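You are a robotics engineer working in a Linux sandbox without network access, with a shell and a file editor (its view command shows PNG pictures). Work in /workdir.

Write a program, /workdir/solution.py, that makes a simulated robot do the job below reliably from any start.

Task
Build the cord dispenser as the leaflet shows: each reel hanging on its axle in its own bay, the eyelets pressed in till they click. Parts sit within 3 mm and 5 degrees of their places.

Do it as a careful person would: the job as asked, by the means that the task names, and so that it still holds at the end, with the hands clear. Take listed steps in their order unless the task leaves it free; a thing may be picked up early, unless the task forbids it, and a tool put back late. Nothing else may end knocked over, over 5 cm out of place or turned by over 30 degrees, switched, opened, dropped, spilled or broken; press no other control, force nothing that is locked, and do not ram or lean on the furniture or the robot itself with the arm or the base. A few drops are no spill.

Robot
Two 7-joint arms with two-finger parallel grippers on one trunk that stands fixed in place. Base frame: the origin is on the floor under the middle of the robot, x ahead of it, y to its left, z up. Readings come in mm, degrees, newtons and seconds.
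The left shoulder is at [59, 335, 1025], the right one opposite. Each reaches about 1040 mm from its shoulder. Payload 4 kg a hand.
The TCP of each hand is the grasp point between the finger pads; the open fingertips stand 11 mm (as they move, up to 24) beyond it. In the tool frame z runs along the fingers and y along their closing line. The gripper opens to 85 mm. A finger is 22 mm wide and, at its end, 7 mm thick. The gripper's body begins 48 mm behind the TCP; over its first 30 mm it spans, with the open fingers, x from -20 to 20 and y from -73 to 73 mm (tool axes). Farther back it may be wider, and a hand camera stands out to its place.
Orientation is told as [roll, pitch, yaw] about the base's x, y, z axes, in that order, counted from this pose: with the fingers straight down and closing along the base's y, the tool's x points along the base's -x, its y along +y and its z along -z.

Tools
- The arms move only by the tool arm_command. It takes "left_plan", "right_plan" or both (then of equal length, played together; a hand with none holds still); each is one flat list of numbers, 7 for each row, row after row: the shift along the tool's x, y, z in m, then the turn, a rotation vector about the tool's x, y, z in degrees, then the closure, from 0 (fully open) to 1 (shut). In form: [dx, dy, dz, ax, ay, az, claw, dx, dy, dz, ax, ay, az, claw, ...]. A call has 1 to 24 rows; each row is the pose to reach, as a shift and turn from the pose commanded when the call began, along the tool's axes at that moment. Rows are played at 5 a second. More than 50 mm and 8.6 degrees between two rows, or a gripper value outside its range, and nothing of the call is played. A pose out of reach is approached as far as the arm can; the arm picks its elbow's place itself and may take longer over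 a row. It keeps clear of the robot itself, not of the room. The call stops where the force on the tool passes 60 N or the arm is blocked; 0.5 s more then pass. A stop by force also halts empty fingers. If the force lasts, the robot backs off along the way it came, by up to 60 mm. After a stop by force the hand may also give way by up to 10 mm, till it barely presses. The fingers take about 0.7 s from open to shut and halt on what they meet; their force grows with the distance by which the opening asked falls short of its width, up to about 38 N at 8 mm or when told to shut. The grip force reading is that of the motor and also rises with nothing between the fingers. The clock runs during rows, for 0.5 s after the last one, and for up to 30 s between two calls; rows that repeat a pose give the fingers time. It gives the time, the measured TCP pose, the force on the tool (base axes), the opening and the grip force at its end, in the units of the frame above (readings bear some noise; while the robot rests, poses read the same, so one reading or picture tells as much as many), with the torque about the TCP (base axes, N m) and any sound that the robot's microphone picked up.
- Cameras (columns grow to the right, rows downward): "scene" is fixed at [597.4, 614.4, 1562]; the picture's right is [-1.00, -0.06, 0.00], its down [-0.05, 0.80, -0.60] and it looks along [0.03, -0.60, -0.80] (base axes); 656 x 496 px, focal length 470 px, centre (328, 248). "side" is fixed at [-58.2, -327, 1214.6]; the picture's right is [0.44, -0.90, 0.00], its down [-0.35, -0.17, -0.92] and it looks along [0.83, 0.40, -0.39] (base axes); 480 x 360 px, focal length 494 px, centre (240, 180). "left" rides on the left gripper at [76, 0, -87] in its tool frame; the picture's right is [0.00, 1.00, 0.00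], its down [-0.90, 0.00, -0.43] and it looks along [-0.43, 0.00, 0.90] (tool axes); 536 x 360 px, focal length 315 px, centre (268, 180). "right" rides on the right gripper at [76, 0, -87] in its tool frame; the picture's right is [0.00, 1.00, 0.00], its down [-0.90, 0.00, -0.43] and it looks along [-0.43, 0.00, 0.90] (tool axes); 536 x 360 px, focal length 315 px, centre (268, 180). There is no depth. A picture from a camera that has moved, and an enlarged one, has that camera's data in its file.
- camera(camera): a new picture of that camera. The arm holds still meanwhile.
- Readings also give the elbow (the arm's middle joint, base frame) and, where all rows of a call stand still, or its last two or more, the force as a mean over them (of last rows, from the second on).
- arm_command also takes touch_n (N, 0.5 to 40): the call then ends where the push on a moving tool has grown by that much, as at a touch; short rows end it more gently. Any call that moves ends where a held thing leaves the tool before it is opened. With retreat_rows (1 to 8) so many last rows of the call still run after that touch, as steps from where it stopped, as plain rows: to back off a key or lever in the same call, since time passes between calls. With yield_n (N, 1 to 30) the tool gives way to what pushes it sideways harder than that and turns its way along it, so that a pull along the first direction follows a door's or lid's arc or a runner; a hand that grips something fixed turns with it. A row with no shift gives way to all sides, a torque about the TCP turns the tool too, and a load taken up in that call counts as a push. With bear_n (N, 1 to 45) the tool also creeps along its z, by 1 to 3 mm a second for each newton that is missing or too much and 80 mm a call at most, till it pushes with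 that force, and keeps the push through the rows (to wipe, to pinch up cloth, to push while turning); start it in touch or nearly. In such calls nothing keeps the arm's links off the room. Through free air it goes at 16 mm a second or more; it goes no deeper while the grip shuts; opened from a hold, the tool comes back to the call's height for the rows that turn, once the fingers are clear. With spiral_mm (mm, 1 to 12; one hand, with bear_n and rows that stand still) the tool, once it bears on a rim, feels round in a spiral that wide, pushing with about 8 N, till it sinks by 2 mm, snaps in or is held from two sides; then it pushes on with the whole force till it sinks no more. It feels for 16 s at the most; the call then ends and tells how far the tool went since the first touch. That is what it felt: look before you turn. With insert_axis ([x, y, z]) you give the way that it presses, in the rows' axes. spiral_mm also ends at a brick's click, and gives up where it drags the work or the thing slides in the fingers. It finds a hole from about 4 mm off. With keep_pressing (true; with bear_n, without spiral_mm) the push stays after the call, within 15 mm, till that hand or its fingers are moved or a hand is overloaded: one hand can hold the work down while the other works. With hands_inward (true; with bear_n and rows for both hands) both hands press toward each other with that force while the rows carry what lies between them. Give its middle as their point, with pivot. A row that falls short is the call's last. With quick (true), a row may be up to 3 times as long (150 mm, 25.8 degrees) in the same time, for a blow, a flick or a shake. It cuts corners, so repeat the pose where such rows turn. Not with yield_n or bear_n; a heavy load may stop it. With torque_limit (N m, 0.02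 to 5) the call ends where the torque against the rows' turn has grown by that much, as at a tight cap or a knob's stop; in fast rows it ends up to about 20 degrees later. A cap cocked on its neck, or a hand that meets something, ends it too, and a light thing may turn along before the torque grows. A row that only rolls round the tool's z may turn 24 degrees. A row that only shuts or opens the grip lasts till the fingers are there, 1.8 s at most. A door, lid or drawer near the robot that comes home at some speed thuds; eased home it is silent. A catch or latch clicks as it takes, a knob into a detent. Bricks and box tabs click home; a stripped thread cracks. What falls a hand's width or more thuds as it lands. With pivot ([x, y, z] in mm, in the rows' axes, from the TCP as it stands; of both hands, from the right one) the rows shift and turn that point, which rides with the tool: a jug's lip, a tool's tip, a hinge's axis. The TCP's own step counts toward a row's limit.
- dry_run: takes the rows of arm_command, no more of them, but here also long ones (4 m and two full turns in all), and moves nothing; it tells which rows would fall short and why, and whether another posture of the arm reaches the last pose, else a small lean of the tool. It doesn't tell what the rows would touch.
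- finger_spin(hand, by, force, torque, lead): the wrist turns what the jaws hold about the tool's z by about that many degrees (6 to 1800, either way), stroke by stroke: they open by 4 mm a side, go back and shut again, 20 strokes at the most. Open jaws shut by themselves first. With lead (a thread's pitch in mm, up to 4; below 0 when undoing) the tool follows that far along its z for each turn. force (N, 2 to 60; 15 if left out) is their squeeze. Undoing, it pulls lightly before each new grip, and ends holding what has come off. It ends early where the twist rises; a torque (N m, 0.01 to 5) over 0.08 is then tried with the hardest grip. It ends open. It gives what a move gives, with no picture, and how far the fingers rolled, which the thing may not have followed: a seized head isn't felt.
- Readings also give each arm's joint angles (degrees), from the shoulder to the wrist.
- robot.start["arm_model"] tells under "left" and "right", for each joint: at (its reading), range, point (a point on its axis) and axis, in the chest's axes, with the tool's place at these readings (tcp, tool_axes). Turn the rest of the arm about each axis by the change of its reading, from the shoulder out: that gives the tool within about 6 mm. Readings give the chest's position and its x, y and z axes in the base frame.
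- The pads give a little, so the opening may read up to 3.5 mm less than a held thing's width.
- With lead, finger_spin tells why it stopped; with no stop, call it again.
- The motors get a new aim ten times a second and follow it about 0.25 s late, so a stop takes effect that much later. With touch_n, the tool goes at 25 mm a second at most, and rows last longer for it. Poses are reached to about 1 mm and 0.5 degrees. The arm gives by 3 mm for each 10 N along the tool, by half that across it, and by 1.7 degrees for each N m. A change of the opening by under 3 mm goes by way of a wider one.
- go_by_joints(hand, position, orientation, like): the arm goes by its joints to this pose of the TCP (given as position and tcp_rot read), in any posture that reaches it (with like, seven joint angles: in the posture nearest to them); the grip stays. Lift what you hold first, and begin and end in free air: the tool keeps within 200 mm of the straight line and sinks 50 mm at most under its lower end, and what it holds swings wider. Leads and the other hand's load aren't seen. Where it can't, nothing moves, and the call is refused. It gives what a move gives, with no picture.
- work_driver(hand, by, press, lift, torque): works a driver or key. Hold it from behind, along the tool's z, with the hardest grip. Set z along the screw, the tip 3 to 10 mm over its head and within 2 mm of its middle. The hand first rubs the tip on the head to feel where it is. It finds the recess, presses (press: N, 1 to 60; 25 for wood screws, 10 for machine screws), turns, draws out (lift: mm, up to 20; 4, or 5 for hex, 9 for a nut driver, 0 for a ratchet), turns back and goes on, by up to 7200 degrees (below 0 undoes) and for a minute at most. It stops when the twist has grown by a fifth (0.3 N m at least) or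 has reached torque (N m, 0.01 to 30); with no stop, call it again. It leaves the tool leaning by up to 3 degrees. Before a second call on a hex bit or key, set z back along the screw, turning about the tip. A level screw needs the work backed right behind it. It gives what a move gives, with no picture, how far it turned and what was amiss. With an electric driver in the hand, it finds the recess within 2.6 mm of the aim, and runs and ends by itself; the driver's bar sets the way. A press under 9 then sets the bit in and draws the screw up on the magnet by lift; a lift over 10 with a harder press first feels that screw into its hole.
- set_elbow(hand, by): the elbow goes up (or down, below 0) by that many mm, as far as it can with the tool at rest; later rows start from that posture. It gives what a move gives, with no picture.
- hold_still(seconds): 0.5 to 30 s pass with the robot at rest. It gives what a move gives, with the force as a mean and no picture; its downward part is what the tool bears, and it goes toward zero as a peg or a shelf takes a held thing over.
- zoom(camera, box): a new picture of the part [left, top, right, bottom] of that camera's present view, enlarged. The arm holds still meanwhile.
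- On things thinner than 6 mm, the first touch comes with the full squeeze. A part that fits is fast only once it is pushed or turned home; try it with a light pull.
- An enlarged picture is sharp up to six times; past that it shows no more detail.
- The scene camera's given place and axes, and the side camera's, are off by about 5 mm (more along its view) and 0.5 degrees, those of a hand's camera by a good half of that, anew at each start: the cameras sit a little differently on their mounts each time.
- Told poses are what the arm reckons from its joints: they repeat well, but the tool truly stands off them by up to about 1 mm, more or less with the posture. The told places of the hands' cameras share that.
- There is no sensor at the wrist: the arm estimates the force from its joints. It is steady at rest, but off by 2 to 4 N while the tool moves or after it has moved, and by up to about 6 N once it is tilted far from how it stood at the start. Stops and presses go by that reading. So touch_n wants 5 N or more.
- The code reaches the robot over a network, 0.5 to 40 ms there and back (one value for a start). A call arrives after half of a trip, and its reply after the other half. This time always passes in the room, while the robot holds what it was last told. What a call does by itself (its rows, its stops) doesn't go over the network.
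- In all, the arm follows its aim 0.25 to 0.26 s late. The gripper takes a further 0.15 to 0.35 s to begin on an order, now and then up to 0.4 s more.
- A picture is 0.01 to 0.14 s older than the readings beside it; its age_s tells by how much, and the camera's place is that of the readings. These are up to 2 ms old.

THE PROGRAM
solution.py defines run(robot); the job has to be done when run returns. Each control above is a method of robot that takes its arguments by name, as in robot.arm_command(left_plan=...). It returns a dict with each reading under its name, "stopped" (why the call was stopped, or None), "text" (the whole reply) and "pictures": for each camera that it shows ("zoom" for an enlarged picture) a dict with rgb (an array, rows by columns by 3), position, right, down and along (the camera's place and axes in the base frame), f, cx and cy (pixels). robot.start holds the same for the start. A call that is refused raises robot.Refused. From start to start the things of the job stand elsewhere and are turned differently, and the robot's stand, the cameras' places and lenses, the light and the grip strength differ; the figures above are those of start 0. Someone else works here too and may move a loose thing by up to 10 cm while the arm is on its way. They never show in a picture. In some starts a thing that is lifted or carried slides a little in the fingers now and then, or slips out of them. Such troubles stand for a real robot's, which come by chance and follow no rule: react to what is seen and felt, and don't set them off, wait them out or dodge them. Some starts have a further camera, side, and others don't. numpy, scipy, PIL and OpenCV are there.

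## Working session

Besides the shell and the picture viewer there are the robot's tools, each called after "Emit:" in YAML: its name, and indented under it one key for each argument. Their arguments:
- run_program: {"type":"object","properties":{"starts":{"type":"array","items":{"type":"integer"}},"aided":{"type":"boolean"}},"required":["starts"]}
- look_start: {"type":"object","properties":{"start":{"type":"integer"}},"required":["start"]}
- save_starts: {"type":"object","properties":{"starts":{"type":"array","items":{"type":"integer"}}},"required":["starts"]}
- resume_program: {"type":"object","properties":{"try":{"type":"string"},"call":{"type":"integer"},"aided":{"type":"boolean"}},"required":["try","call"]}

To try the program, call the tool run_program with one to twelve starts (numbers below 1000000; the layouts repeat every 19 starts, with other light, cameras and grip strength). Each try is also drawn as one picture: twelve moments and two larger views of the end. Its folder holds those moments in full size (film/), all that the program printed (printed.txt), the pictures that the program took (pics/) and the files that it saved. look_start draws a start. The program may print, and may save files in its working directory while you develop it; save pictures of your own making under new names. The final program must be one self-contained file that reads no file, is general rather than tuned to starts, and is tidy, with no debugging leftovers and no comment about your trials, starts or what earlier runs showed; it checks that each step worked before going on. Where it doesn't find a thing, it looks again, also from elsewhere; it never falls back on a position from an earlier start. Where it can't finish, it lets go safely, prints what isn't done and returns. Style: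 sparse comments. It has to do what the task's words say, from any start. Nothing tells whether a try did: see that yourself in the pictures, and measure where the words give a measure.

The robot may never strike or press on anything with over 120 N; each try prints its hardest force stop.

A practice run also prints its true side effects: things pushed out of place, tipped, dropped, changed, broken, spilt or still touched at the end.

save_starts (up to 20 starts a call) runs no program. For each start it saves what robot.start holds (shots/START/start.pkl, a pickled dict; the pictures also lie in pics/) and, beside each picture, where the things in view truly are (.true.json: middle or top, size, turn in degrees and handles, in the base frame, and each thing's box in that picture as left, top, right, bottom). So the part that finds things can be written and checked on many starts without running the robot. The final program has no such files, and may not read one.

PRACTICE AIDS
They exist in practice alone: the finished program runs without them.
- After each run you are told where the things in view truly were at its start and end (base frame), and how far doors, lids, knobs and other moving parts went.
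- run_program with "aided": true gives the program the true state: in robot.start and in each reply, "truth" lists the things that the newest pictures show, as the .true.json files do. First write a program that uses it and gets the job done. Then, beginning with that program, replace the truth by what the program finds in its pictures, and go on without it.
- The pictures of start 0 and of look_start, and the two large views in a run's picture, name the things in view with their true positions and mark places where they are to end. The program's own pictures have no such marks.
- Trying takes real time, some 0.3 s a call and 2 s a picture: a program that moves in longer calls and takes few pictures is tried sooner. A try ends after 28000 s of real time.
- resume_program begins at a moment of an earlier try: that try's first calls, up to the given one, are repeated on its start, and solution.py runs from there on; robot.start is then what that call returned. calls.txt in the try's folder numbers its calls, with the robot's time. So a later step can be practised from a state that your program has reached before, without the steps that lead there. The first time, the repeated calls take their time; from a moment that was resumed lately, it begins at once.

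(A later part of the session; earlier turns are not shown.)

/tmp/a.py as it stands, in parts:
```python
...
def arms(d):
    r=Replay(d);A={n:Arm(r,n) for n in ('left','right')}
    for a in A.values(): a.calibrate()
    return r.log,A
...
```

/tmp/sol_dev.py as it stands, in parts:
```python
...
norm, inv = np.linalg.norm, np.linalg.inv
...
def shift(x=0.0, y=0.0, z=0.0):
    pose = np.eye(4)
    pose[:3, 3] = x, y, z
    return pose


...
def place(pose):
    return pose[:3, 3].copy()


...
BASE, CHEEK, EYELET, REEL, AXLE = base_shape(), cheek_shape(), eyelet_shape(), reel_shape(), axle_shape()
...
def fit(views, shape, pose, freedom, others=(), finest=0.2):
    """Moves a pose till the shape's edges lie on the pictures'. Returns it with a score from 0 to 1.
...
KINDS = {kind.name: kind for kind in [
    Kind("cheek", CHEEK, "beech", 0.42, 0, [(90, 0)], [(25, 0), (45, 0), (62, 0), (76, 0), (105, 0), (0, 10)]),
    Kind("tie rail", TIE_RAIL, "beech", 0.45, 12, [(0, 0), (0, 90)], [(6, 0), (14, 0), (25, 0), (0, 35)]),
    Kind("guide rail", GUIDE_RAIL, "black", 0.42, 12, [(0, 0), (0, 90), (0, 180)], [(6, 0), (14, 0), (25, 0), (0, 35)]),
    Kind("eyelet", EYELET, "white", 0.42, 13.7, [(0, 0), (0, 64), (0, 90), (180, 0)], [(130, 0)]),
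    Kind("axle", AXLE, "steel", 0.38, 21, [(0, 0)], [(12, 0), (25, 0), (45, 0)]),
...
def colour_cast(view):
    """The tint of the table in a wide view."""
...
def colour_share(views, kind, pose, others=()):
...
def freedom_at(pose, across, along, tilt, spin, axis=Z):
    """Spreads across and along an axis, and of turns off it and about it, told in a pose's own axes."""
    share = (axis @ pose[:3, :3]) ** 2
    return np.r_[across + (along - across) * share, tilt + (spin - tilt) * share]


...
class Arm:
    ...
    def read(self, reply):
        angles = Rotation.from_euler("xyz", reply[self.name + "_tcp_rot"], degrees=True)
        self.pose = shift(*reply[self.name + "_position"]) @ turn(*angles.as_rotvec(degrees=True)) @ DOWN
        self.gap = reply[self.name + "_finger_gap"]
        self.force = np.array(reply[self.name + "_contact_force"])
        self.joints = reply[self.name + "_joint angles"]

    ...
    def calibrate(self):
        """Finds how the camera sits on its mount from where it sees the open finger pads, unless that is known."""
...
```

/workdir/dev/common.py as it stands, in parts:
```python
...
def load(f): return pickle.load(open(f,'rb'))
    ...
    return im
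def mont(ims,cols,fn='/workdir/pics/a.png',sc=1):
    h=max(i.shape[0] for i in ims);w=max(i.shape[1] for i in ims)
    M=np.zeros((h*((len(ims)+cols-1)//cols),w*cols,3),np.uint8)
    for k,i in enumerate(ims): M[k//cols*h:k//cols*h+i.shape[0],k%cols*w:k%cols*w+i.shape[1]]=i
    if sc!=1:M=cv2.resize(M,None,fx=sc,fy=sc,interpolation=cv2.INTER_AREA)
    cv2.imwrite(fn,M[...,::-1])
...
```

Emit:
run_program:
  starts: [500,501,502,503,504,505,506,507,508,509,510,511]

```text
start 500: the program ran to its end; ended at 910 s after 599 calls; force stops 0; side effects: none; picture: runs/031_start500/film.png
truly, at the start (base frame, mm): dispenser base middle [730.0, 27.0, 750.0], turned -92.0 degrees; side cheek middle [576.0, 170.0, 775.0], turned -102.0 degrees; side cheek middle [608.0, 268.0, 775.0], turned -100.0 degrees; side cheek middle [744.0, 202.0, 775.0], turned -81.0 degrees; side cheek middle [800.0, 264.0, 775.0], turned -71.0 degrees; steel axle middle [592.0, -265.0, 761.0], turned 153.0 degrees; red reel middle [721.0, -180.0, 776.0], turned 177.0 degrees; steel axle middle [641.0, -290.0, 761.0], turned 153.0 degrees; yellow reel middle [806.0, -185.0, 776.0], turned 177.0 degrees; steel axle middle [690.0, -315.0, 761.0], turned 153.0 degrees; blue reel middle [636.0, -175.0, 776.0], turned 177.0 degrees; guide rail middle [526.0, -6.0, 759.0], turned -91.0 degrees; tie rail middle [580.0, -7.0, 757.0], turned -91.0 degrees; cord eyelet middle [636.0, 354.0, 755.0], turned -60.0 degrees; cord eyelet middle [679.0, 379.0, 755.0], turned -60.0 degrees; cord eyelet middle [722.0, 404.0, 755.0], turned -60.0 degrees
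truly, at the end (base frame, mm): dispenser base middle [730.0, 27.0, 750.0], turned -91.0 degrees; side cheek middle [732.0, 61.0, 783.0], turned -91.0 degrees; side cheek middle [728.0, -78.0, 783.0], turned -91.0 degrees; side cheek middle [730.0, -8.0, 783.0], turned -91.0 degrees; side cheek middle [733.0, 132.0, 783.0], turned -91.0 degrees; steel axle middle [730.0, -42.0, 804.0], turned 179.0 degrees; red reel middle [733.0, 97.0, 803.0], turned 179.0 degrees; yellow reel middle [731.0, 27.0, 803.0], turned 179.0 degrees; steel axle middle [733.0, 97.0, 804.0], turned 179.0 degrees; blue reel middle [730.0, -43.0, 803.0], turned 180.0 degrees; guide rail middle [685.0, 28.0, 785.0], turned -91.0 degrees; tie rail middle [776.0, 26.0, 783.0], turned -91.0 degrees; cord eyelet middle [685.0, 28.0, 793.0], turned -68.0 degrees; cord eyelet middle [687.0, 98.0, 793.0], turned -80.0 degrees; cord eyelet middle [684.0, -42.0, 793.0], turned -102.0 degrees; eyelet block middle [679.0, 379.0, 747.0], turned -60.0 degrees

start 501: the program ran to its end; ended at 657 s after 394 calls; force stops 0; side effects: none; picture: runs/031_start501/film.png
truly, at the start (base frame, mm): dispenser base middle [723.0, 44.0, 750.0], turned -94.0 degrees; side cheek middle [564.0, 200.0, 775.0], turned -100.0 degrees; side cheek middle [623.0, 266.0, 775.0], turned -93.0 degrees; side cheek middle [838.0, 209.0, 775.0], turned -89.0 degrees; side cheek middle [793.0, 272.0, 775.0], turned -84.0 degrees; steel axle middle [642.0, -284.0, 761.0], turned 168.0 degrees; red reel middle [670.0, -171.0, 776.0], turned 179.0 degrees; steel axle middle [696.0, -295.0, 761.0], turned 168.0 degrees; yellow reel middle [755.0, -172.0, 776.0], turned 179.0 degrees; steel axle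 middle [749.0, -307.0, 761.0], turned 168.0 degrees; blue reel middle [585.0, -169.0, 776.0], turned 179.0 degrees; guide rail middle [556.0, 14.0, 759.0], turned -88.0 degrees; tie rail middle [610.0, 15.0, 757.0], turned -88.0 degrees; cord eyelet middle [618.0, 326.0, 755.0], turned -81.0 degrees; cord eyelet middle [667.0, 334.0, 755.0], turned -81.0 degrees; cord eyelet middle [717.0, 342.0, 755.0], turned -81.0 degrees
truly, at the end (base frame, mm): dispenser base middle [723.0, 45.0, 750.0], turned -94.0 degrees; side cheek middle [720.0, 10.0, 783.0], turned -94.0 degrees; side cheek middle [716.0, -60.0, 783.0], turned -94.0 degrees; side cheek middle [725.0, 80.0, 783.0], turned -94.0 degrees; side cheek middle [730.0, 150.0, 783.0], turned -94.0 degrees; steel axle middle [642.0, -284.0, 761.0], turned 168.0 degrees; red reel middle [670.0, -171.0, 776.0], turned 179.0 degrees; steel axle middle [696.0, -295.0, 761.0], turned 168.0 degrees; yellow reel middle [755.0, -172.0, 776.0], turned 179.0 degrees; steel axle middle [749.0, -307.0, 761.0], turned 168.0 degrees; blue reel middle [585.0, -169.0, 776.0], turned 179.0 degrees; guide rail middle [677.0, 48.0, 785.0], turned -94.0 degrees; tie rail middle [768.0, 42.0, 783.0], turned -94.0 degrees; cord eyelet middle [682.0, 118.0, 793.0], turned -112.0 degrees; cord eyelet middle [653.0, 275.0, 750.0], turned 140.0 degrees; cord eyelet middle [673.0, -22.0, 793.0], turned -116.0 degrees
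Giving up: the eyelet is not where it was. Not mounted: eyelet, red reel, yellow reel, blue reel

start 502: the program ran to its end; ended at 589 s after 424 calls; force stops 0; side effects: none; picture: runs/031_start502/film.png
truly, at the start (base frame, mm): dispenser base middle [767.0, 32.0, 750.0], turned -65.0 degrees; side cheek middle [611.0, 225.0, 775.0], turned -94.0 degrees; side cheek middle [598.0, 294.0, 775.0], turned -92.0 degrees; side cheek middle [770.0, 221.0, 775.0], turned -92.0 degrees; side cheek middle [743.0, 291.0, 775.0], turned -91.0 degrees; steel axle middle [614.0, -268.0, 761.0], turned -177.0 degrees; red reel middle [718.0, -181.0, 776.0], turned 179.0 degrees; steel axle middle [669.0, -265.0, 761.0], turned -177.0 degrees; yellow reel middle [803.0, -182.0, 776.0], turned 179.0 degrees; steel axle middle [724.0, -262.0, 761.0], turned -177.0 degrees; blue reel middle [633.0, -179.0, 776.0], turned 179.0 degrees; guide rail middle [522.0, 58.0, 759.0], turned -89.0 degrees; tie rail middle [576.0, 59.0, 757.0], turned -89.0 degrees; cord eyelet middle [627.0, 344.0, 755.0], turned -64.0 degrees; cord eyelet middle [672.0, 365.0, 755.0], turned -64.0 degrees; cord eyelet middle [717.0, 387.0, 755.0], turned -64.0 degrees
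truly, at the end (base frame, mm): dispenser base middle [768.0, 32.0, 750.0], turned -65.0 degrees; side cheek middle [813.0, -63.0, 783.0], turned -65.0 degrees; side cheek middle [753.0, 64.0, 783.0], turned -65.0 degrees; side cheek middle [783.0, 0.0, 783.0], turned -65.0 degrees; side cheek middle [722.0, 127.0, 783.0], turned -65.0 degrees; steel axle middle [798.0, -31.0, 804.0], turned -155.0 degrees; red reel middle [738.0, 95.0, 803.0], turned -155.0 degrees; steel axle middle [767.0, 33.0, 804.0], turned -155.0 degrees; yellow reel middle [767.0, 33.0, 803.0], turned -155.0 degrees; steel axle middle [738.0, 95.0, 804.0], turned -155.0 degrees; blue reel middle [798.0, -31.0, 803.0], turned -156.0 degrees; guide rail middle [726.0, 13.0, 785.0], turned -65.0 degrees; tie rail middle [809.0, 51.0, 783.0], turned -65.0 degrees; cord eyelet middle [696.0, 76.0, 793.0], turned -60.0 degrees; cord eyelet middle [756.0, -50.0, 793.0], turned -98.0 degrees; cord eyelet middle [726.0, 13.0, 793.0], turned -99.0 degrees

start 503: the program ran to its end; ended at 798 s after 534 calls; force stops 0; side effects: none; picture: runs/031_start503/film.png
truly, at the start (base frame, mm): dispenser base middle [764.0, 49.0, 750.0], turned -86.0 degrees; side cheek middle [586.0, 200.0, 775.0], turned -101.0 degrees; side cheek middle [609.0, 271.0, 775.0], turned -101.0 degrees; side cheek middle [783.0, 225.0, 775.0], turned -85.0 degrees; side cheek middle [782.0, 290.0, 775.0], turned -91.0 degrees; steel axle middle [604.0, -270.0, 761.0], turned 180.0 degrees; red reel middle [625.0, -159.0, 776.0], turned 171.0 degrees; steel axle middle [659.0, -270.0, 761.0], turned 180.0 degrees; yellow reel middle [709.0, -171.0, 776.0], turned 171.0 degrees; steel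 axle middle [714.0, -270.0, 761.0], turned 180.0 degrees; blue reel middle [541.0, -146.0, 776.0], turned 171.0 degrees; guide rail middle [560.0, 36.0, 759.0], turned -88.0 degrees; tie rail middle [614.0, 39.0, 757.0], turned -88.0 degrees; cord eyelet middle [665.0, 336.0, 755.0], turned -81.0 degrees; cord eyelet middle [714.0, 344.0, 755.0], turned -81.0 degrees; cord eyelet middle [764.0, 351.0, 755.0], turned -81.0 degrees
truly, at the end (base frame, mm): dispenser base middle [764.0, 48.0, 750.0], turned -86.0 degrees; side cheek middle [766.0, 13.0, 783.0], turned -86.0 degrees; side cheek middle [762.0, 83.0, 783.0], turned -86.0 degrees; side cheek middle [757.0, 153.0, 783.0], turned -86.0 degrees; side cheek middle [771.0, -57.0, 783.0], turned -86.0 degrees; steel axle middle [769.0, -22.0, 804.0], turned -176.0 degrees; red reel middle [758.0, 118.0, 803.0], turned -176.0 degrees; yellow reel middle [764.0, 48.0, 803.0], turned 4.0 degrees; steel axle middle [759.0, 118.0, 804.0], turned -176.0 degrees; blue reel middle [769.0, -21.0, 803.0], turned -176.0 degrees; guide rail middle [718.0, 45.0, 785.0], turned -86.0 degrees; tie rail middle [809.0, 50.0, 783.0], turned -86.0 degrees; cord eyelet middle [718.0, 45.0, 793.0], turned -90.0 degrees; cord eyelet middle [723.0, -25.0, 793.0], turned -97.0 degrees; cord eyelet middle [714.0, 115.0, 793.0], turned 160.0 degrees; eyelet block middle [712.0, 343.0, 747.0], turned -81.0 degrees

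start 504: the program ran to its end; ended at 581 s after 417 calls; force stops 0; side effects: none; picture: runs/031_start504/film.png
truly, at the start (base frame, mm): dispenser base middle [761.0, 32.0, 750.0], turned -107.0 degrees; side cheek middle [569.0, 164.0, 775.0], turned -85.0 degrees; side cheek middle [622.0, 215.0, 775.0], turned -84.0 degrees; side cheek middle [764.0, 232.0, 775.0], turned -89.0 degrees; side cheek middle [753.0, 286.0, 775.0], turned -83.0 degrees; steel axle middle [658.0, -305.0, 761.0], turned -172.0 degrees; red reel middle [690.0, -171.0, 776.0], turned 175.0 degrees; steel axle middle [713.0, -297.0, 761.0], turned -172.0 degrees; yellow reel middle [775.0, -178.0, 776.0], turned 175.0 degrees; steel axle middle [767.0, -289.0, 761.0], turned -172.0 degrees; blue reel middle [605.0, -164.0, 776.0], turned 175.0 degrees; guide rail middle [558.0, 13.0, 759.0], turned -91.0 degrees; tie rail middle [612.0, 12.0, 757.0], turned -91.0 degrees; cord eyelet middle [583.0, 375.0, 755.0], turned -96.0 degrees; cord eyelet middle [632.0, 369.0, 755.0], turned -96.0 degrees; cord eyelet middle [682.0, 364.0, 755.0], turned -96.0 degrees
truly, at the end (base frame, mm): dispenser base middle [762.0, 32.0, 750.0], turned -107.0 degrees; side cheek middle [732.0, -69.0, 783.0], turned -106.0 degrees; side cheek middle [752.0, -2.0, 783.0], turned -106.0 degrees; side cheek middle [772.0, 65.0, 783.0], turned -106.0 degrees; side cheek middle [791.0, 132.0, 783.0], turned -106.0 degrees; steel axle middle [742.0, -37.0, 804.0], turned 163.0 degrees; red reel middle [782.0, 98.0, 803.0], turned 165.0 degrees; steel axle middle [782.0, 99.0, 804.0], turned -16.0 degrees; yellow reel middle [762.0, 31.0, 803.0], turned -17.0 degrees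; blue reel middle [742.0, -36.0, 803.0], turned 164.0 degrees; guide rail middle [718.0, 44.0, 785.0], turned -107.0 degrees; tie rail middle [805.0, 19.0, 783.0], turned -107.0 degrees; cord eyelet middle [738.0, 111.0, 793.0], turned -104.0 degrees; cord eyelet middle [698.0, -23.0, 793.0], turned -111.0 degrees; cord eyelet middle [718.0, 44.0, 793.0], turned -108.0 degrees; eyelet block middle [632.0, 369.0, 747.0], turned -96.0 degrees

start 505: the program ran to its end; ended at 603 s after 430 calls; force stops 0; side effects: none; picture: runs/031_start505/film.png
truly, at the start (base frame, mm): dispenser base middle [708.0, 50.0, 750.0], turned -90.0 degrees; side cheek middle [597.0, 224.0, 775.0], turned -84.0 degrees; side cheek middle [588.0, 276.0, 775.0], turned -93.0 degrees; side cheek middle [804.0, 216.0, 775.0], turned -92.0 degrees; side cheek middle [817.0, 273.0, 775.0], turned -113.0 degrees; steel axle middle [636.0, -286.0, 761.0], turned -153.0 degrees; red reel middle [725.0, -145.0, 776.0], turned -179.0 degrees; steel axle middle [686.0, -261.0, 761.0], turned -153.0 degrees; yellow reel middle [810.0, -143.0, 776.0], turned -179.0 degrees; steel axle middle [735.0, -237.0, 761.0], turned -153.0 degrees; blue reel middle [640.0, -147.0, 776.0], turned -179.0 degrees; guide rail middle [534.0, 29.0, 759.0], turned -91.0 degrees; tie rail middle [588.0, 29.0, 757.0], turned -91.0 degrees; cord eyelet middle [666.0, 362.0, 755.0], turned -74.0 degrees; cord eyelet middle [714.0, 376.0, 755.0], turned -74.0 degrees; cord eyelet middle [762.0, 390.0, 755.0], turned -74.0 degrees
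truly, at the end (base frame, mm): dispenser base middle [708.0, 50.0, 750.0], turned -90.0 degrees; side cheek middle [708.0, 15.0, 783.0], turned -90.0 degrees; side cheek middle [707.0, -55.0, 783.0], turned -90.0 degrees; side cheek middle [709.0, 155.0, 783.0], turned -90.0 degrees; side cheek middle [708.0, 85.0, 783.0], turned -90.0 degrees; steel axle middle [708.0, -20.0, 804.0], turned 180.0 degrees; red reel middle [709.0, 120.0, 803.0], turned 180.0 degrees; yellow reel middle [708.0, 50.0, 803.0], turned 180.0 degrees; blue reel middle [708.0, -20.0, 803.0], turned 180.0 degrees; guide rail middle [662.0, 50.0, 785.0], turned -90.0 degrees; tie rail middle [753.0, 50.0, 783.0], turned -90.0 degrees; cord eyelet middle [663.0, 120.0, 793.0], turned -88.0 degrees; cord eyelet middle [662.0, -20.0, 793.0], turned -108.0 degrees; cord eyelet middle [662.0, 50.0, 793.0], turned -106.0 degrees; eyelet block middle [714.0, 376.0, 747.0], turned -74.0 degrees; axle rest middle [685.0, -262.0, 750.0], turned -63.0 degrees

start 506: the program ran to its end; ended at 617 s after 439 calls; force stops 0; side effects: none; picture: runs/031_start506/film.png
truly, at the start (base frame, mm): dispenser base middle [735.0, 36.0, 750.0], turned -89.0 degrees; side cheek middle [568.0, 214.0, 775.0], turned -100.0 degrees; side cheek middle [572.0, 276.0, 775.0], turned -81.0 degrees; side cheek middle [699.0, 223.0, 775.0], turned -94.0 degrees; side cheek middle [888.0, 253.0, 775.0], turned -79.0 degrees; steel axle middle [671.0, -317.0, 761.0], turned -163.0 degrees; red reel middle [681.0, -166.0, 776.0], turned 172.0 degrees; steel axle middle [724.0, -301.0, 761.0], turned -163.0 degrees; yellow reel middle [765.0, -178.0, 776.0], turned 172.0 degrees; steel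 axle middle [776.0, -285.0, 761.0], turned -163.0 degrees; blue reel middle [597.0, -153.0, 776.0], turned 172.0 degrees; guide rail middle [527.0, 32.0, 759.0], turned -91.0 degrees; tie rail middle [581.0, 31.0, 757.0], turned -91.0 degrees; cord eyelet middle [615.0, 403.0, 755.0], turned -121.0 degrees; cord eyelet middle [658.0, 377.0, 755.0], turned -121.0 degrees; cord eyelet middle [701.0, 352.0, 755.0], turned -121.0 degrees
truly, at the end (base frame, mm): dispenser base middle [736.0, 36.0, 750.0], turned -89.0 degrees; side cheek middle [737.0, -69.0, 783.0], turned -89.0 degrees; side cheek middle [735.0, 71.0, 783.0], turned -89.0 degrees; side cheek middle [736.0, 1.0, 783.0], turned -89.0 degrees; side cheek middle [733.0, 141.0, 783.0], turned -89.0 degrees; steel axle middle [736.0, 37.0, 804.0], turned -179.0 degrees; red reel middle [734.0, 107.0, 803.0], turned -179.0 degrees; steel axle middle [734.0, 106.0, 804.0], turned -179.0 degrees; yellow reel middle [736.0, 36.0, 803.0], turned -179.0 degrees; steel axle middle [737.0, -34.0, 804.0], turned -179.0 degrees; blue reel middle [737.0, -33.0, 803.0], turned -179.0 degrees; guide rail middle [690.0, 35.0, 785.0], turned -89.0 degrees; tie rail middle [780.0, 38.0, 783.0], turned -89.0 degrees; cord eyelet middle [691.0, -35.0, 793.0], turned -140.0 degrees; cord eyelet middle [688.0, 105.0, 793.0], turned -132.0 degrees; cord eyelet middle [690.0, 35.0, 793.0], turned -134.0 degrees

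start 507: the program ran to its end; ended at 590 s after 414 calls; force stops 0; side effects: none; picture: runs/031_start507/film.png
truly, at the start (base frame, mm): dispenser base middle [763.0, 15.0, 750.0], turned -88.0 degrees; side cheek middle [593.0, 188.0, 775.0], turned -84.0 degrees; side cheek middle [561.0, 248.0, 775.0], turned -101.0 degrees; side cheek middle [722.0, 180.0, 775.0], turned -92.0 degrees; side cheek middle [698.0, 258.0, 775.0], turned -117.0 degrees; steel axle middle [652.0, -303.0, 761.0], turned 175.0 degrees; red reel middle [669.0, -182.0, 776.0], turned 176.0 degrees; steel axle middle [707.0, -308.0, 761.0], turned 175.0 degrees; yellow reel middle [754.0, -187.0, 776.0], turned 176.0 degrees; steel axle middle [762.0, -312.0, 761.0], turned 175.0 degrees; blue reel middle [584.0, -176.0, 776.0], turned 176.0 degrees; guide rail middle [533.0, 21.0, 759.0], turned -91.0 degrees; tie rail middle [587.0, 20.0, 757.0], turned -91.0 degrees; cord eyelet middle [625.0, 337.0, 755.0], turned -89.0 degrees; cord eyelet middle [675.0, 338.0, 755.0], turned -89.0 degrees; cord eyelet middle [725.0, 339.0, 755.0], turned -89.0 degrees
truly, at the end (base frame, mm): dispenser base middle [763.0, 15.0, 750.0], turned -88.0 degrees; side cheek middle [768.0, -90.0, 783.0], turned -87.0 degrees; side cheek middle [762.0, 50.0, 783.0], turned -87.0 degrees; side cheek middle [765.0, -20.0, 783.0], turned -87.0 degrees; side cheek middle [759.0, 120.0, 783.0], turned 93.0 degrees; steel axle middle [767.0, -54.0, 804.0], turned -178.0 degrees; red reel middle [760.0, 85.0, 803.0], turned -178.0 degrees; yellow reel middle [763.0, 15.0, 803.0], turned -178.0 degrees; blue reel middle [767.0, -54.0, 803.0], turned -177.0 degrees; guide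 rail middle [718.0, 13.0, 785.0], turned -87.0 degrees; tie rail middle [808.0, 17.0, 783.0], turned -87.0 degrees; cord eyelet middle [721.0, -57.0, 793.0], turned -101.0 degrees; cord eyelet middle [715.0, 83.0, 793.0], turned -104.0 degrees; cord eyelet middle [718.0, 13.0, 793.0], turned -126.0 degrees; eyelet block middle [675.0, 338.0, 747.0], turned -89.0 degrees; axle rest middle [707.0, -308.0, 750.0], turned -95.0 degrees

start 508: the program ran to its end; ended at 657 s after 468 calls; force stops 0; side effects: none; picture: runs/031_start508/film.png
truly, at the start (base frame, mm): dispenser base middle [748.0, 26.0, 750.0], turned -92.0 degrees; side cheek middle [579.0, 231.0, 775.0], turned -91.0 degrees; side cheek middle [580.0, 285.0, 775.0], turned -105.0 degrees; side cheek middle [762.0, 202.0, 775.0], turned -83.0 degrees; side cheek middle [719.0, 279.0, 775.0], turned -85.0 degrees; steel axle middle [544.0, -276.0, 761.0], turned 163.0 degrees; red reel middle [631.0, -155.0, 776.0], turned 178.0 degrees; steel axle middle [596.0, -292.0, 761.0], turned 163.0 degrees; yellow reel middle [716.0, -158.0, 776.0], turned 178.0 degrees; steel axle middle [649.0, -307.0, 761.0], turned 163.0 degrees; blue reel middle [546.0, -153.0, 776.0], turned 178.0 degrees; guide rail middle [553.0, 22.0, 759.0], turned -87.0 degrees; tie rail middle [607.0, 25.0, 757.0], turned -87.0 degrees; cord eyelet middle [695.0, 390.0, 755.0], turned -92.0 degrees; cord eyelet middle [745.0, 388.0, 755.0], turned -92.0 degrees; cord eyelet middle [795.0, 386.0, 755.0], turned -92.0 degrees
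truly, at the end (base frame, mm): dispenser base middle [748.0, 26.0, 750.0], turned -92.0 degrees; side cheek middle [749.0, 61.0, 783.0], turned -92.0 degrees; side cheek middle [750.0, 131.0, 783.0], turned -92.0 degrees; side cheek middle [744.0, -79.0, 783.0], turned -92.0 degrees; side cheek middle [747.0, -9.0, 783.0], turned -92.0 degrees; steel axle middle [746.0, -44.0, 804.0], turned 179.0 degrees; red reel middle [749.0, 97.0, 803.0], turned 179.0 degrees; steel axle middle [748.0, 26.0, 804.0], turned 178.0 degrees; yellow reel middle [748.0, 26.0, 803.0], turned -1.0 degrees; steel axle middle [750.0, 96.0, 804.0], turned 179.0 degrees; blue reel middle [746.0, -44.0, 803.0], turned 178.0 degrees; guide rail middle [702.0, 27.0, 785.0], turned -91.0 degrees; tie rail middle [793.0, 24.0, 783.0], turned -92.0 degrees; cord eyelet middle [704.0, 97.0, 793.0], turned 153.0 degrees; cord eyelet middle [701.0, -43.0, 793.0], turned -134.0 degrees; cord eyelet middle [702.0, 27.0, 793.0], turned -110.0 degrees

start 509: the program ran to its end; ended at 656 s after 455 calls; force stops 0; side effects: none; picture: runs/031_start509/film.png
truly, at the start (base frame, mm): dispenser base middle [733.0, 43.0, 750.0], turned -89.0 degrees; side cheek middle [612.0, 214.0, 775.0], turned -86.0 degrees; side cheek middle [569.0, 278.0, 775.0], turned -84.0 degrees; side cheek middle [798.0, 222.0, 775.0], turned -96.0 degrees; side cheek middle [769.0, 287.0, 775.0], turned -85.0 degrees; steel axle middle [593.0, -280.0, 761.0], turned -153.0 degrees; red reel middle [618.0, -144.0, 776.0], turned 180.0 degrees; steel axle middle [642.0, -255.0, 761.0], turned -153.0 degrees; yellow reel middle [703.0, -145.0, 776.0], turned 180.0 degrees; steel axle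 middle [691.0, -230.0, 761.0], turned -153.0 degrees; blue reel middle [533.0, -144.0, 776.0], turned 180.0 degrees; guide rail middle [551.0, 58.0, 759.0], turned -88.0 degrees; tie rail middle [605.0, 60.0, 757.0], turned -88.0 degrees; cord eyelet middle [654.0, 354.0, 755.0], turned -87.0 degrees; cord eyelet middle [704.0, 356.0, 755.0], turned -87.0 degrees; cord eyelet middle [754.0, 358.0, 755.0], turned -87.0 degrees
truly, at the end (base frame, mm): dispenser base middle [733.0, 43.0, 750.0], turned -89.0 degrees; side cheek middle [735.0, -63.0, 783.0], turned -88.0 degrees; side cheek middle [734.0, 8.0, 783.0], turned -88.0 degrees; side cheek middle [731.0, 148.0, 783.0], turned -88.0 degrees; side cheek middle [732.0, 78.0, 783.0], turned -88.0 degrees; steel axle middle [735.0, -27.0, 804.0], turned -179.0 degrees; red reel middle [731.0, 113.0, 803.0], turned -178.0 degrees; steel axle middle [734.0, 43.0, 804.0], turned -179.0 degrees; yellow reel middle [734.0, 43.0, 803.0], turned -179.0 degrees; steel axle middle [731.0, 114.0, 804.0], turned -179.0 degrees; blue reel middle [735.0, -27.0, 803.0], turned -179.0 degrees; guide rail middle [687.0, 41.0, 785.0], turned -89.0 degrees; tie rail middle [778.0, 44.0, 783.0], turned -89.0 degrees; cord eyelet middle [689.0, -29.0, 793.0], turned -101.0 degrees; cord eyelet middle [687.0, 41.0, 793.0], turned -104.0 degrees; cord eyelet middle [686.0, 111.0, 793.0], turned -111.0 degrees

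start 510: the program ran to its end; ended at 564 s after 413 calls; force stops 0; side effects: none; picture: runs/031_start510/film.png
truly, at the start (base frame, mm): dispenser base middle [732.0, 32.0, 750.0], turned -88.0 degrees; side cheek middle [593.0, 228.0, 775.0], turned -90.0 degrees; side cheek middle [610.0, 285.0, 775.0], turned -93.0 degrees; side cheek middle [727.0, 192.0, 775.0], turned -87.0 degrees; side cheek middle [825.0, 279.0, 775.0], turned -120.0 degrees; steel axle middle [628.0, -291.0, 761.0], turned 171.0 degrees; red reel middle [712.0, -165.0, 776.0], turned -173.0 degrees; steel axle middle [683.0, -300.0, 761.0], turned 171.0 degrees; yellow reel middle [796.0, -155.0, 776.0], turned -173.0 degrees; steel axle middle [737.0, -309.0, 761.0], turned 171.0 degrees; blue reel middle [628.0, -175.0, 776.0], turned -173.0 degrees; guide rail middle [568.0, 41.0, 759.0], turned -87.0 degrees; tie rail middle [622.0, 44.0, 757.0], turned -87.0 degrees; cord eyelet middle [586.0, 335.0, 755.0], turned -80.0 degrees; cord eyelet middle [635.0, 344.0, 755.0], turned -80.0 degrees; cord eyelet middle [685.0, 353.0, 755.0], turned -80.0 degrees
truly, at the end (base frame, mm): dispenser base middle [732.0, 32.0, 750.0], turned -88.0 degrees; side cheek middle [731.0, 66.0, 783.0], turned -88.0 degrees; side cheek middle [733.0, -4.0, 783.0], turned -88.0 degrees; side cheek middle [736.0, -74.0, 783.0], turned -88.0 degrees; side cheek middle [729.0, 136.0, 783.0], turned -88.0 degrees; steel axle middle [735.0, -39.0, 804.0], turned -178.0 degrees; red reel middle [731.0, 101.0, 803.0], turned 2.0 degrees; steel axle middle [733.0, 32.0, 804.0], turned -178.0 degrees; yellow reel middle [732.0, 31.0, 803.0], turned -178.0 degrees; steel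 axle middle [730.0, 101.0, 804.0], turned -178.0 degrees; blue reel middle [735.0, -39.0, 803.0], turned -178.0 degrees; guide rail middle [687.0, 29.0, 785.0], turned -88.0 degrees; tie rail middle [777.0, 32.0, 783.0], turned -88.0 degrees; cord eyelet middle [684.0, 99.0, 793.0], turned -88.0 degrees; cord eyelet middle [687.0, 29.0, 793.0], turned -84.0 degrees; cord eyelet middle [689.0, -41.0, 793.0], turned -116.0 degrees

start 511: the program ran to its end; ended at 580 s after 413 calls; force stops 0; side effects: none; picture: runs/031_start511/film.png
truly, at the start (base frame, mm): dispenser base middle [735.0, 35.0, 750.0], turned -81.0 degrees; side cheek middle [583.0, 229.0, 775.0], turned -86.0 degrees; side cheek middle [598.0, 272.0, 775.0], turned -90.0 degrees; side cheek middle [758.0, 218.0, 775.0], turned -96.0 degrees; side cheek middle [746.0, 269.0, 775.0], turned -84.0 degrees; steel axle middle [575.0, -313.0, 761.0], turned -154.0 degrees; red reel middle [642.0, -179.0, 776.0], turned 179.0 degrees; steel axle middle [624.0, -289.0, 761.0], turned -154.0 degrees; yellow reel middle [727.0, -181.0, 776.0], turned 179.0 degrees; steel axle middle [674.0, -265.0, 761.0], turned -154.0 degrees; blue reel middle [557.0, -177.0, 776.0], turned 179.0 degrees; guide rail middle [525.0, -1.0, 759.0], turned -90.0 degrees; tie rail middle [579.0, -1.0, 757.0], turned -90.0 degrees; cord eyelet middle [721.0, 331.0, 755.0], turned -76.0 degrees; cord eyelet middle [769.0, 343.0, 755.0], turned -76.0 degrees; cord eyelet middle [817.0, 355.0, 755.0], turned -76.0 degrees
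truly, at the end (base frame, mm): dispenser base middle [735.0, 35.0, 750.0], turned -81.0 degrees; side cheek middle [752.0, -68.0, 783.0], turned -81.0 degrees; side cheek middle [741.0, 1.0, 783.0], turned -80.0 degrees; side cheek middle [718.0, 139.0, 783.0], turned -80.0 degrees; side cheek middle [729.0, 70.0, 783.0], turned -80.0 degrees; steel axle middle [747.0, -33.0, 804.0], turned -171.0 degrees; red reel middle [724.0, 105.0, 803.0], turned -171.0 degrees; steel axle middle [735.0, 36.0, 804.0], turned -171.0 degrees; yellow reel middle [735.0, 36.0, 803.0], turned -171.0 degrees; blue reel middle [747.0, -33.0, 803.0], turned -170.0 degrees; guide rail middle [690.0, 28.0, 785.0], turned -80.0 degrees; tie rail middle [779.0, 43.0, 783.0], turned -80.0 degrees; cord eyelet middle [690.0, 28.0, 793.0], turned -100.0 degrees; cord eyelet middle [702.0, -41.0, 793.0], turned -127.0 degrees; cord eyelet middle [678.0, 97.0, 793.0], turned -119.0 degrees; axle rest middle [624.0, -289.0, 750.0], turned -64.0 degrees
```

```bash
cd /workdir; for s in 500 501 503 508 509; do echo $s; awk '{c=substr($4,1,1); if(c=="a")c="."; printf "%s", c; if(NR%100==0) printf " %d\n", NR}' runs/031_start$s/calls.txt; echo; done; cat > dev/pc.py <<'E'
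import sys,glob,cv2,os,numpy as np
run=sys.argv[1]
P=sorted({int(os.path.basename(f).split('_')[0]) for f in glob.glob(f'/workdir/runs/{run}/pics/*.png')})[1:]
C=[int(l.split()[0]) for l in open(f'/workdir/runs/{run}/calls.txt') if l.split()[3] in('camera','zoom')]
M=dict(zip(C,P));ks=[]
for a in sys.argv[2:]:
    lo,_,hi=a.partition('-'); ks+=[c for c in C if int(lo)<=c<=int(hi or lo)]
ims=[]
for k in ks:
    f=glob.glob(f'/workdir/runs/{run}/pics/{M[k]:03d}_*.png')[0];im=cv2.resize(cv2.imread(f),(536,360));cv2.putText(im,str(k),(4,24),0,.9,(255,0,255),2);ims.append(im)
cols=4 if len(ims)>9 else 3
S=np.zeros((360*((len(ims)+cols-1)//cols),536*cols,3),np.uint8)
for k,i in enumerate(ims): S[k//cols*360:k//cols*360+360,k%cols*536:k%cols*536+536]=i
f=1340/S.shape[1]
cv2.imwrite('/workdir/pics/a.png',cv2.resize(S,None,fx=f,fy=f,interpolation=cv2.INTER_AREA))
E
```

```text
500
zzzz.g.c.c.c.c..c.c..c.cz.cz.cz.cz.cz..cz....z.....c.c.c.c......c...z.........c.c.c.c...z........... 100
..z...........z.........c.c.c.......c....z...c.c.c.c....z...c.c.c.c....z........c.........c.c.c.c... 200
z..........z..........z.......c.c.c....c.......c...z............z...........z.....c.c.c.c......c.... 300
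c.........c.c.c......c...c...c.......c.c.c......c....z.......cz.cz.cz........z.........cz.cz.cz..... 400
...z.........cz.cz.cz..........z......zc.....c.c.c.c.c......z..............c.c.c....c...z......zc... 500
..c.c.c.c.c......z...............c.c.c....c...z......zc...c.c.c.c.c......z..............c.c.c....c.
501
zzzz..c.c.c.c..c.c...z.....c.c.c......c....z.....c.c.c.......c....z........c.c.c......c....z........ 100
.c.c.c......c....c.......c.c.c......c...c...c.......c.c.c......c....z.......cz.cz.cz.........z...... 200
.c.cz.cz.cz...z........c.cz.cz.cz...z......z.........c.cz.cz.cz....z...........cz.cz.cz...........z. 300
....c.cz.cz.cz....z....c.cz.cz.cz...z...c.cz.cz.cz....z....c.cz.cz.cz....z....c.cz.cz.cz...z..
503
zzzz..c.c.c.c..c.c..c.cz.cz.cz...z.....c.c.c......c.....z.......c.c.c......c....z.......c.c.c......c 100
....z.....c.c.c.......c....c.......c.c.c......c...c...c.......c.c.c......c....z.......cz.cz.cz...... 200
..z........c.cz.cz..cz...z.......cz.cz.cz........z...........z.........c.cz......cz.cz.g...z........ 300
z..........c.cz.cz.cz...z.......cz.cz.cz..........z......zc.....c.c.c.c.c.......z................c.c 400
.c....c...cz.cz...z......zc.....c.c.c.c.c......z................c.c.c....c...z......zc.....c.c.c.c.c 500
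......z................c.c.c....c.
508
zzzz..c.c.c.c..c.c...z.....c.c.c......c....z.......c.c.c......c....z.......c.c.c......c....z.......c 100
.c.c......c....c.......c.c.c......c....c.......c.c.c......c....z........c.cz.cz.cz...z.......cz.cz.c 200
z.........z.......cz.cz.cz..........z.......z.........c.cz.cz.cz...z.........cz.cz.cz.........z..... 300
...zc....c.c.c.c.c.......z..................c.c.c....c....z......zc.....c.c.c.c.c......z............ 400
c.c.c....c...z......zc...c.c.c.c.c......z................c.c.c....c.
509
zzzz..c.c.c.c..c.c..c.cz.cz.cz.c.c.c.c.cz.cz.cz...z.....c.c.c......c.....z.......c.c.c.......c....z. 100
....c.c.c......c....z........c.c.c......c....c.......c.c.c......c...c...c.......c.c.c......c....z... 200
......cz.cz.cz.........z.......cz.cz.cz........z.......cz.cz.cz..........z.z......zc.....c.c.c.c.c.. 300
.....z..................c.c.c....c...cz.cz...z......zc....c.c.c.c.c......z............c.c.c....c...z 400
......zc....c.c.c.c.c......z................c.c.c....c.
```

```bash
cd /workdir; python3 dev/pc.py 031_start501 194 215 237 244 261-264 269 281-282 288 300 314-320 395-400 392
```

```text
(no output)
```

View /workdir/pics/a.png

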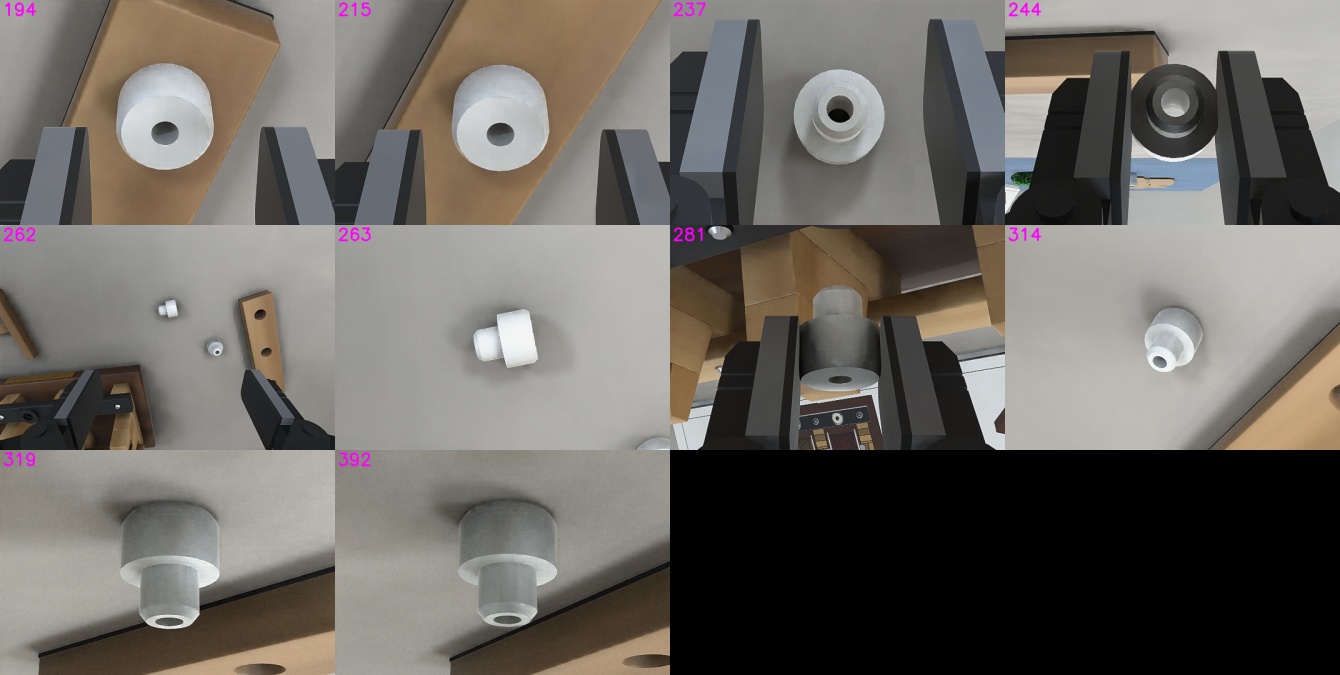

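Emit:
save_starts:
  starts: [501,500,503]

```text
shots/501: start.pkl, pics/000_scene.true.json, pics/000_right.true.json, pics/000_left.true.json, pics/000_side.true.json
shots/500: start.pkl, pics/000_scene.true.json, pics/000_right.true.json, pics/000_left.true.json, pics/000_side.true.json
shots/503: start.pkl, pics/000_scene.true.json, pics/000_right.true.json, pics/000_left.true.json, pics/000_side.true.json
```

```bash
cd /workdir; cat > dev/off.py <<'E'
import pickle,glob,sys,json,os
sys.path.insert(0,'/workdir')
src=''.join(open(f).read() for f in sorted(glob.glob('/workdir/src/*.py')))
def dbg(*a): pass
exec(src)
np.set_printoptions(precision=2,suppress=True,linewidth=160)
class R: pass
def cam(j):
    P=np.eye(4); P[:3,0]=j['right'];P[:3,1]=j['down'];P[:3,2]=j['along'];P[:3,3]=j['position'];return P
class Off:
    def __init__(s,run):
        s.run=run; st=run.split('start')[1]
        P=sorted({int(os.path.basename(f).split('_')[0]) for f in glob.glob(f'runs/{run}/pics/*.png')})[1:]
        C=[int(l.split()[0]) for l in open(f'runs/{run}/calls.txt') if l.split()[3] in('camera','zoom')]
        s.M=dict(zip(C,P)); r=R(); r.start=pickle.load(open(f'shots/{st}/start.pkl','rb')); s.arms={};s.T={}
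        for n,ks in (('left',(1,2)),('right',(3,4))):
            a=s.arms[n]=Arm(r,n); it=iter(ks); a.look=lambda *k: a.view(s.pic(next(it))); a.calibrate()
            a.cast=colour_cast(a.view(r.start['pictures'][n])); s.T[n]=inv(cam(s.pic(ks[0])))@a.pose
    def pic(s,k):
        f=glob.glob(f'runs/{s.run}/pics/{s.M[k]:03d}_*.png')[0]
        j=json.load(open(f[:-4]+'.json')); j['rgb']=cv2.imread(f)[...,::-1].copy(); return j
    def view(s,n,k,gap=40):
        a=s.arms[n]; j=s.pic(k); a.pose=cam(j)@s.T[n]; a.gap=gap; return a.view(j)
E
cat > /tmp/c6.py <<'E'
exec(open('dev/off.py').read())
o=Off('031_start501');K=KINDS['eyelet']
print([np.round(r[2,3],1) for r in K.rests])
p=shift(653,275,740)@K.rests[4]
for k in (300,308,311,314,319,337,355,374,392):
    v=o.view('left',k)
    q,s=fit([v],EYELET,p,freedom_at(p,2.5,.1,.1,2)*K.telling)
    print(k,round(s,2),place(q),round(colour_share([v],K,q),2))
E
timeout 200 python3 /tmp/c6.py 2>&1 | tail -32
```

```text
[np.float64(13.7), np.float64(8.6), np.float64(8.1), np.float64(9.0), np.float64(11.0)]
Traceback (most recent call last):
  File "/tmp/c6.py", line 6, in <module>
    v=o.view('left',k)
  File "<string>", line 23, in view
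  File "<string>", line 20, in pic
KeyError: 300
```

```bash
cd /workdir; sed -i 's/for k in (300,308,311,314,319,337,355,374,392):/for k in [k for k in o.M if k>295]:/' /tmp/c6.py; timeout 200 python3 /tmp/c6.py 2>&1 | tail -42
```

```text
[np.float64(13.7), np.float64(8.6), np.float64(8.1), np.float64(9.0), np.float64(11.0)]
299 0.69 [656.26 279.35 751.05] 0.36
305 0.75 [652.28 274.79 750.99] 0.8
307 0.74 [652.6  274.73 750.99] 0.82
308 0.76 [652.59 274.74 750.99] 0.78
310 0.73 [652.72 273.53 751.  ] 0.64
311 0.69 [652.73 273.54 750.99] 0.71
313 0.64 [651.71 274.06 751.  ] 0.53
314 0.67 [651.8  274.1  750.98] 0.7
319 0.69 [656.73 279.53 751.05] 0.35
324 0.76 [652.18 274.62 750.99] 0.85
326 0.75 [652.5  274.78 750.99] 0.81
327 0.75 [652.46 274.76 750.99] 0.78
329 0.73 [652.6 273.7 751. ] 0.64
330 0.7 [652.66 273.68 750.99] 0.66
332 0.62 [651.53 273.85 751.  ] 0.54
333 0.68 [651.62 273.85 750.98] 0.71
337 0.68 [657.01 278.93 751.06] 0.35
341 0.75 [652.16 274.67 750.99] 0.83
343 0.72 [652.32 274.52 751.  ] 0.8
344 0.74 [652.43 274.52 750.99] 0.79
346 0.69 [652.67 273.39 751.  ] 0.6
347 0.71 [652.68 273.41 750.99] 0.59
349 0.64 [651.51 273.97 750.99] 0.63
350 0.69 [651.64 273.91 750.98] 0.76
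355 0.67 [656.52 279.41 751.05] 0.35
360 0.74 [651.95 274.54 750.99] 0.78
362 0.72 [652.2 274.4 751. ] 0.77
363 0.73 [652.36 274.28 750.99] 0.79
365 0.69 [652.67 273.38 751.  ] 0.57
366 0.71 [652.74 273.44 750.99] 0.6
368 0.61 [651.9  274.06 751.  ] 0.63
369 0.69 [651.95 274.07 750.99] 0.76
374 0.67 [657.07 279.96 751.07] 0.37
379 0.73 [651.95 274.18 750.99] 0.83
381 0.68 [652.48 274.63 751.  ] 0.77
382 0.75 [652.42 274.57 750.99] 0.8
384 0.7 [652.72 273.5  751.  ] 0.58
385 0.71 [652.73 273.48 750.99] 0.62
387 0.64 [651.86 273.66 751.  ] 0.6
388 0.69 [651.82 273.71 750.98] 0.76
392 0.56 [657.87 278.65 750.99] 0.41
```

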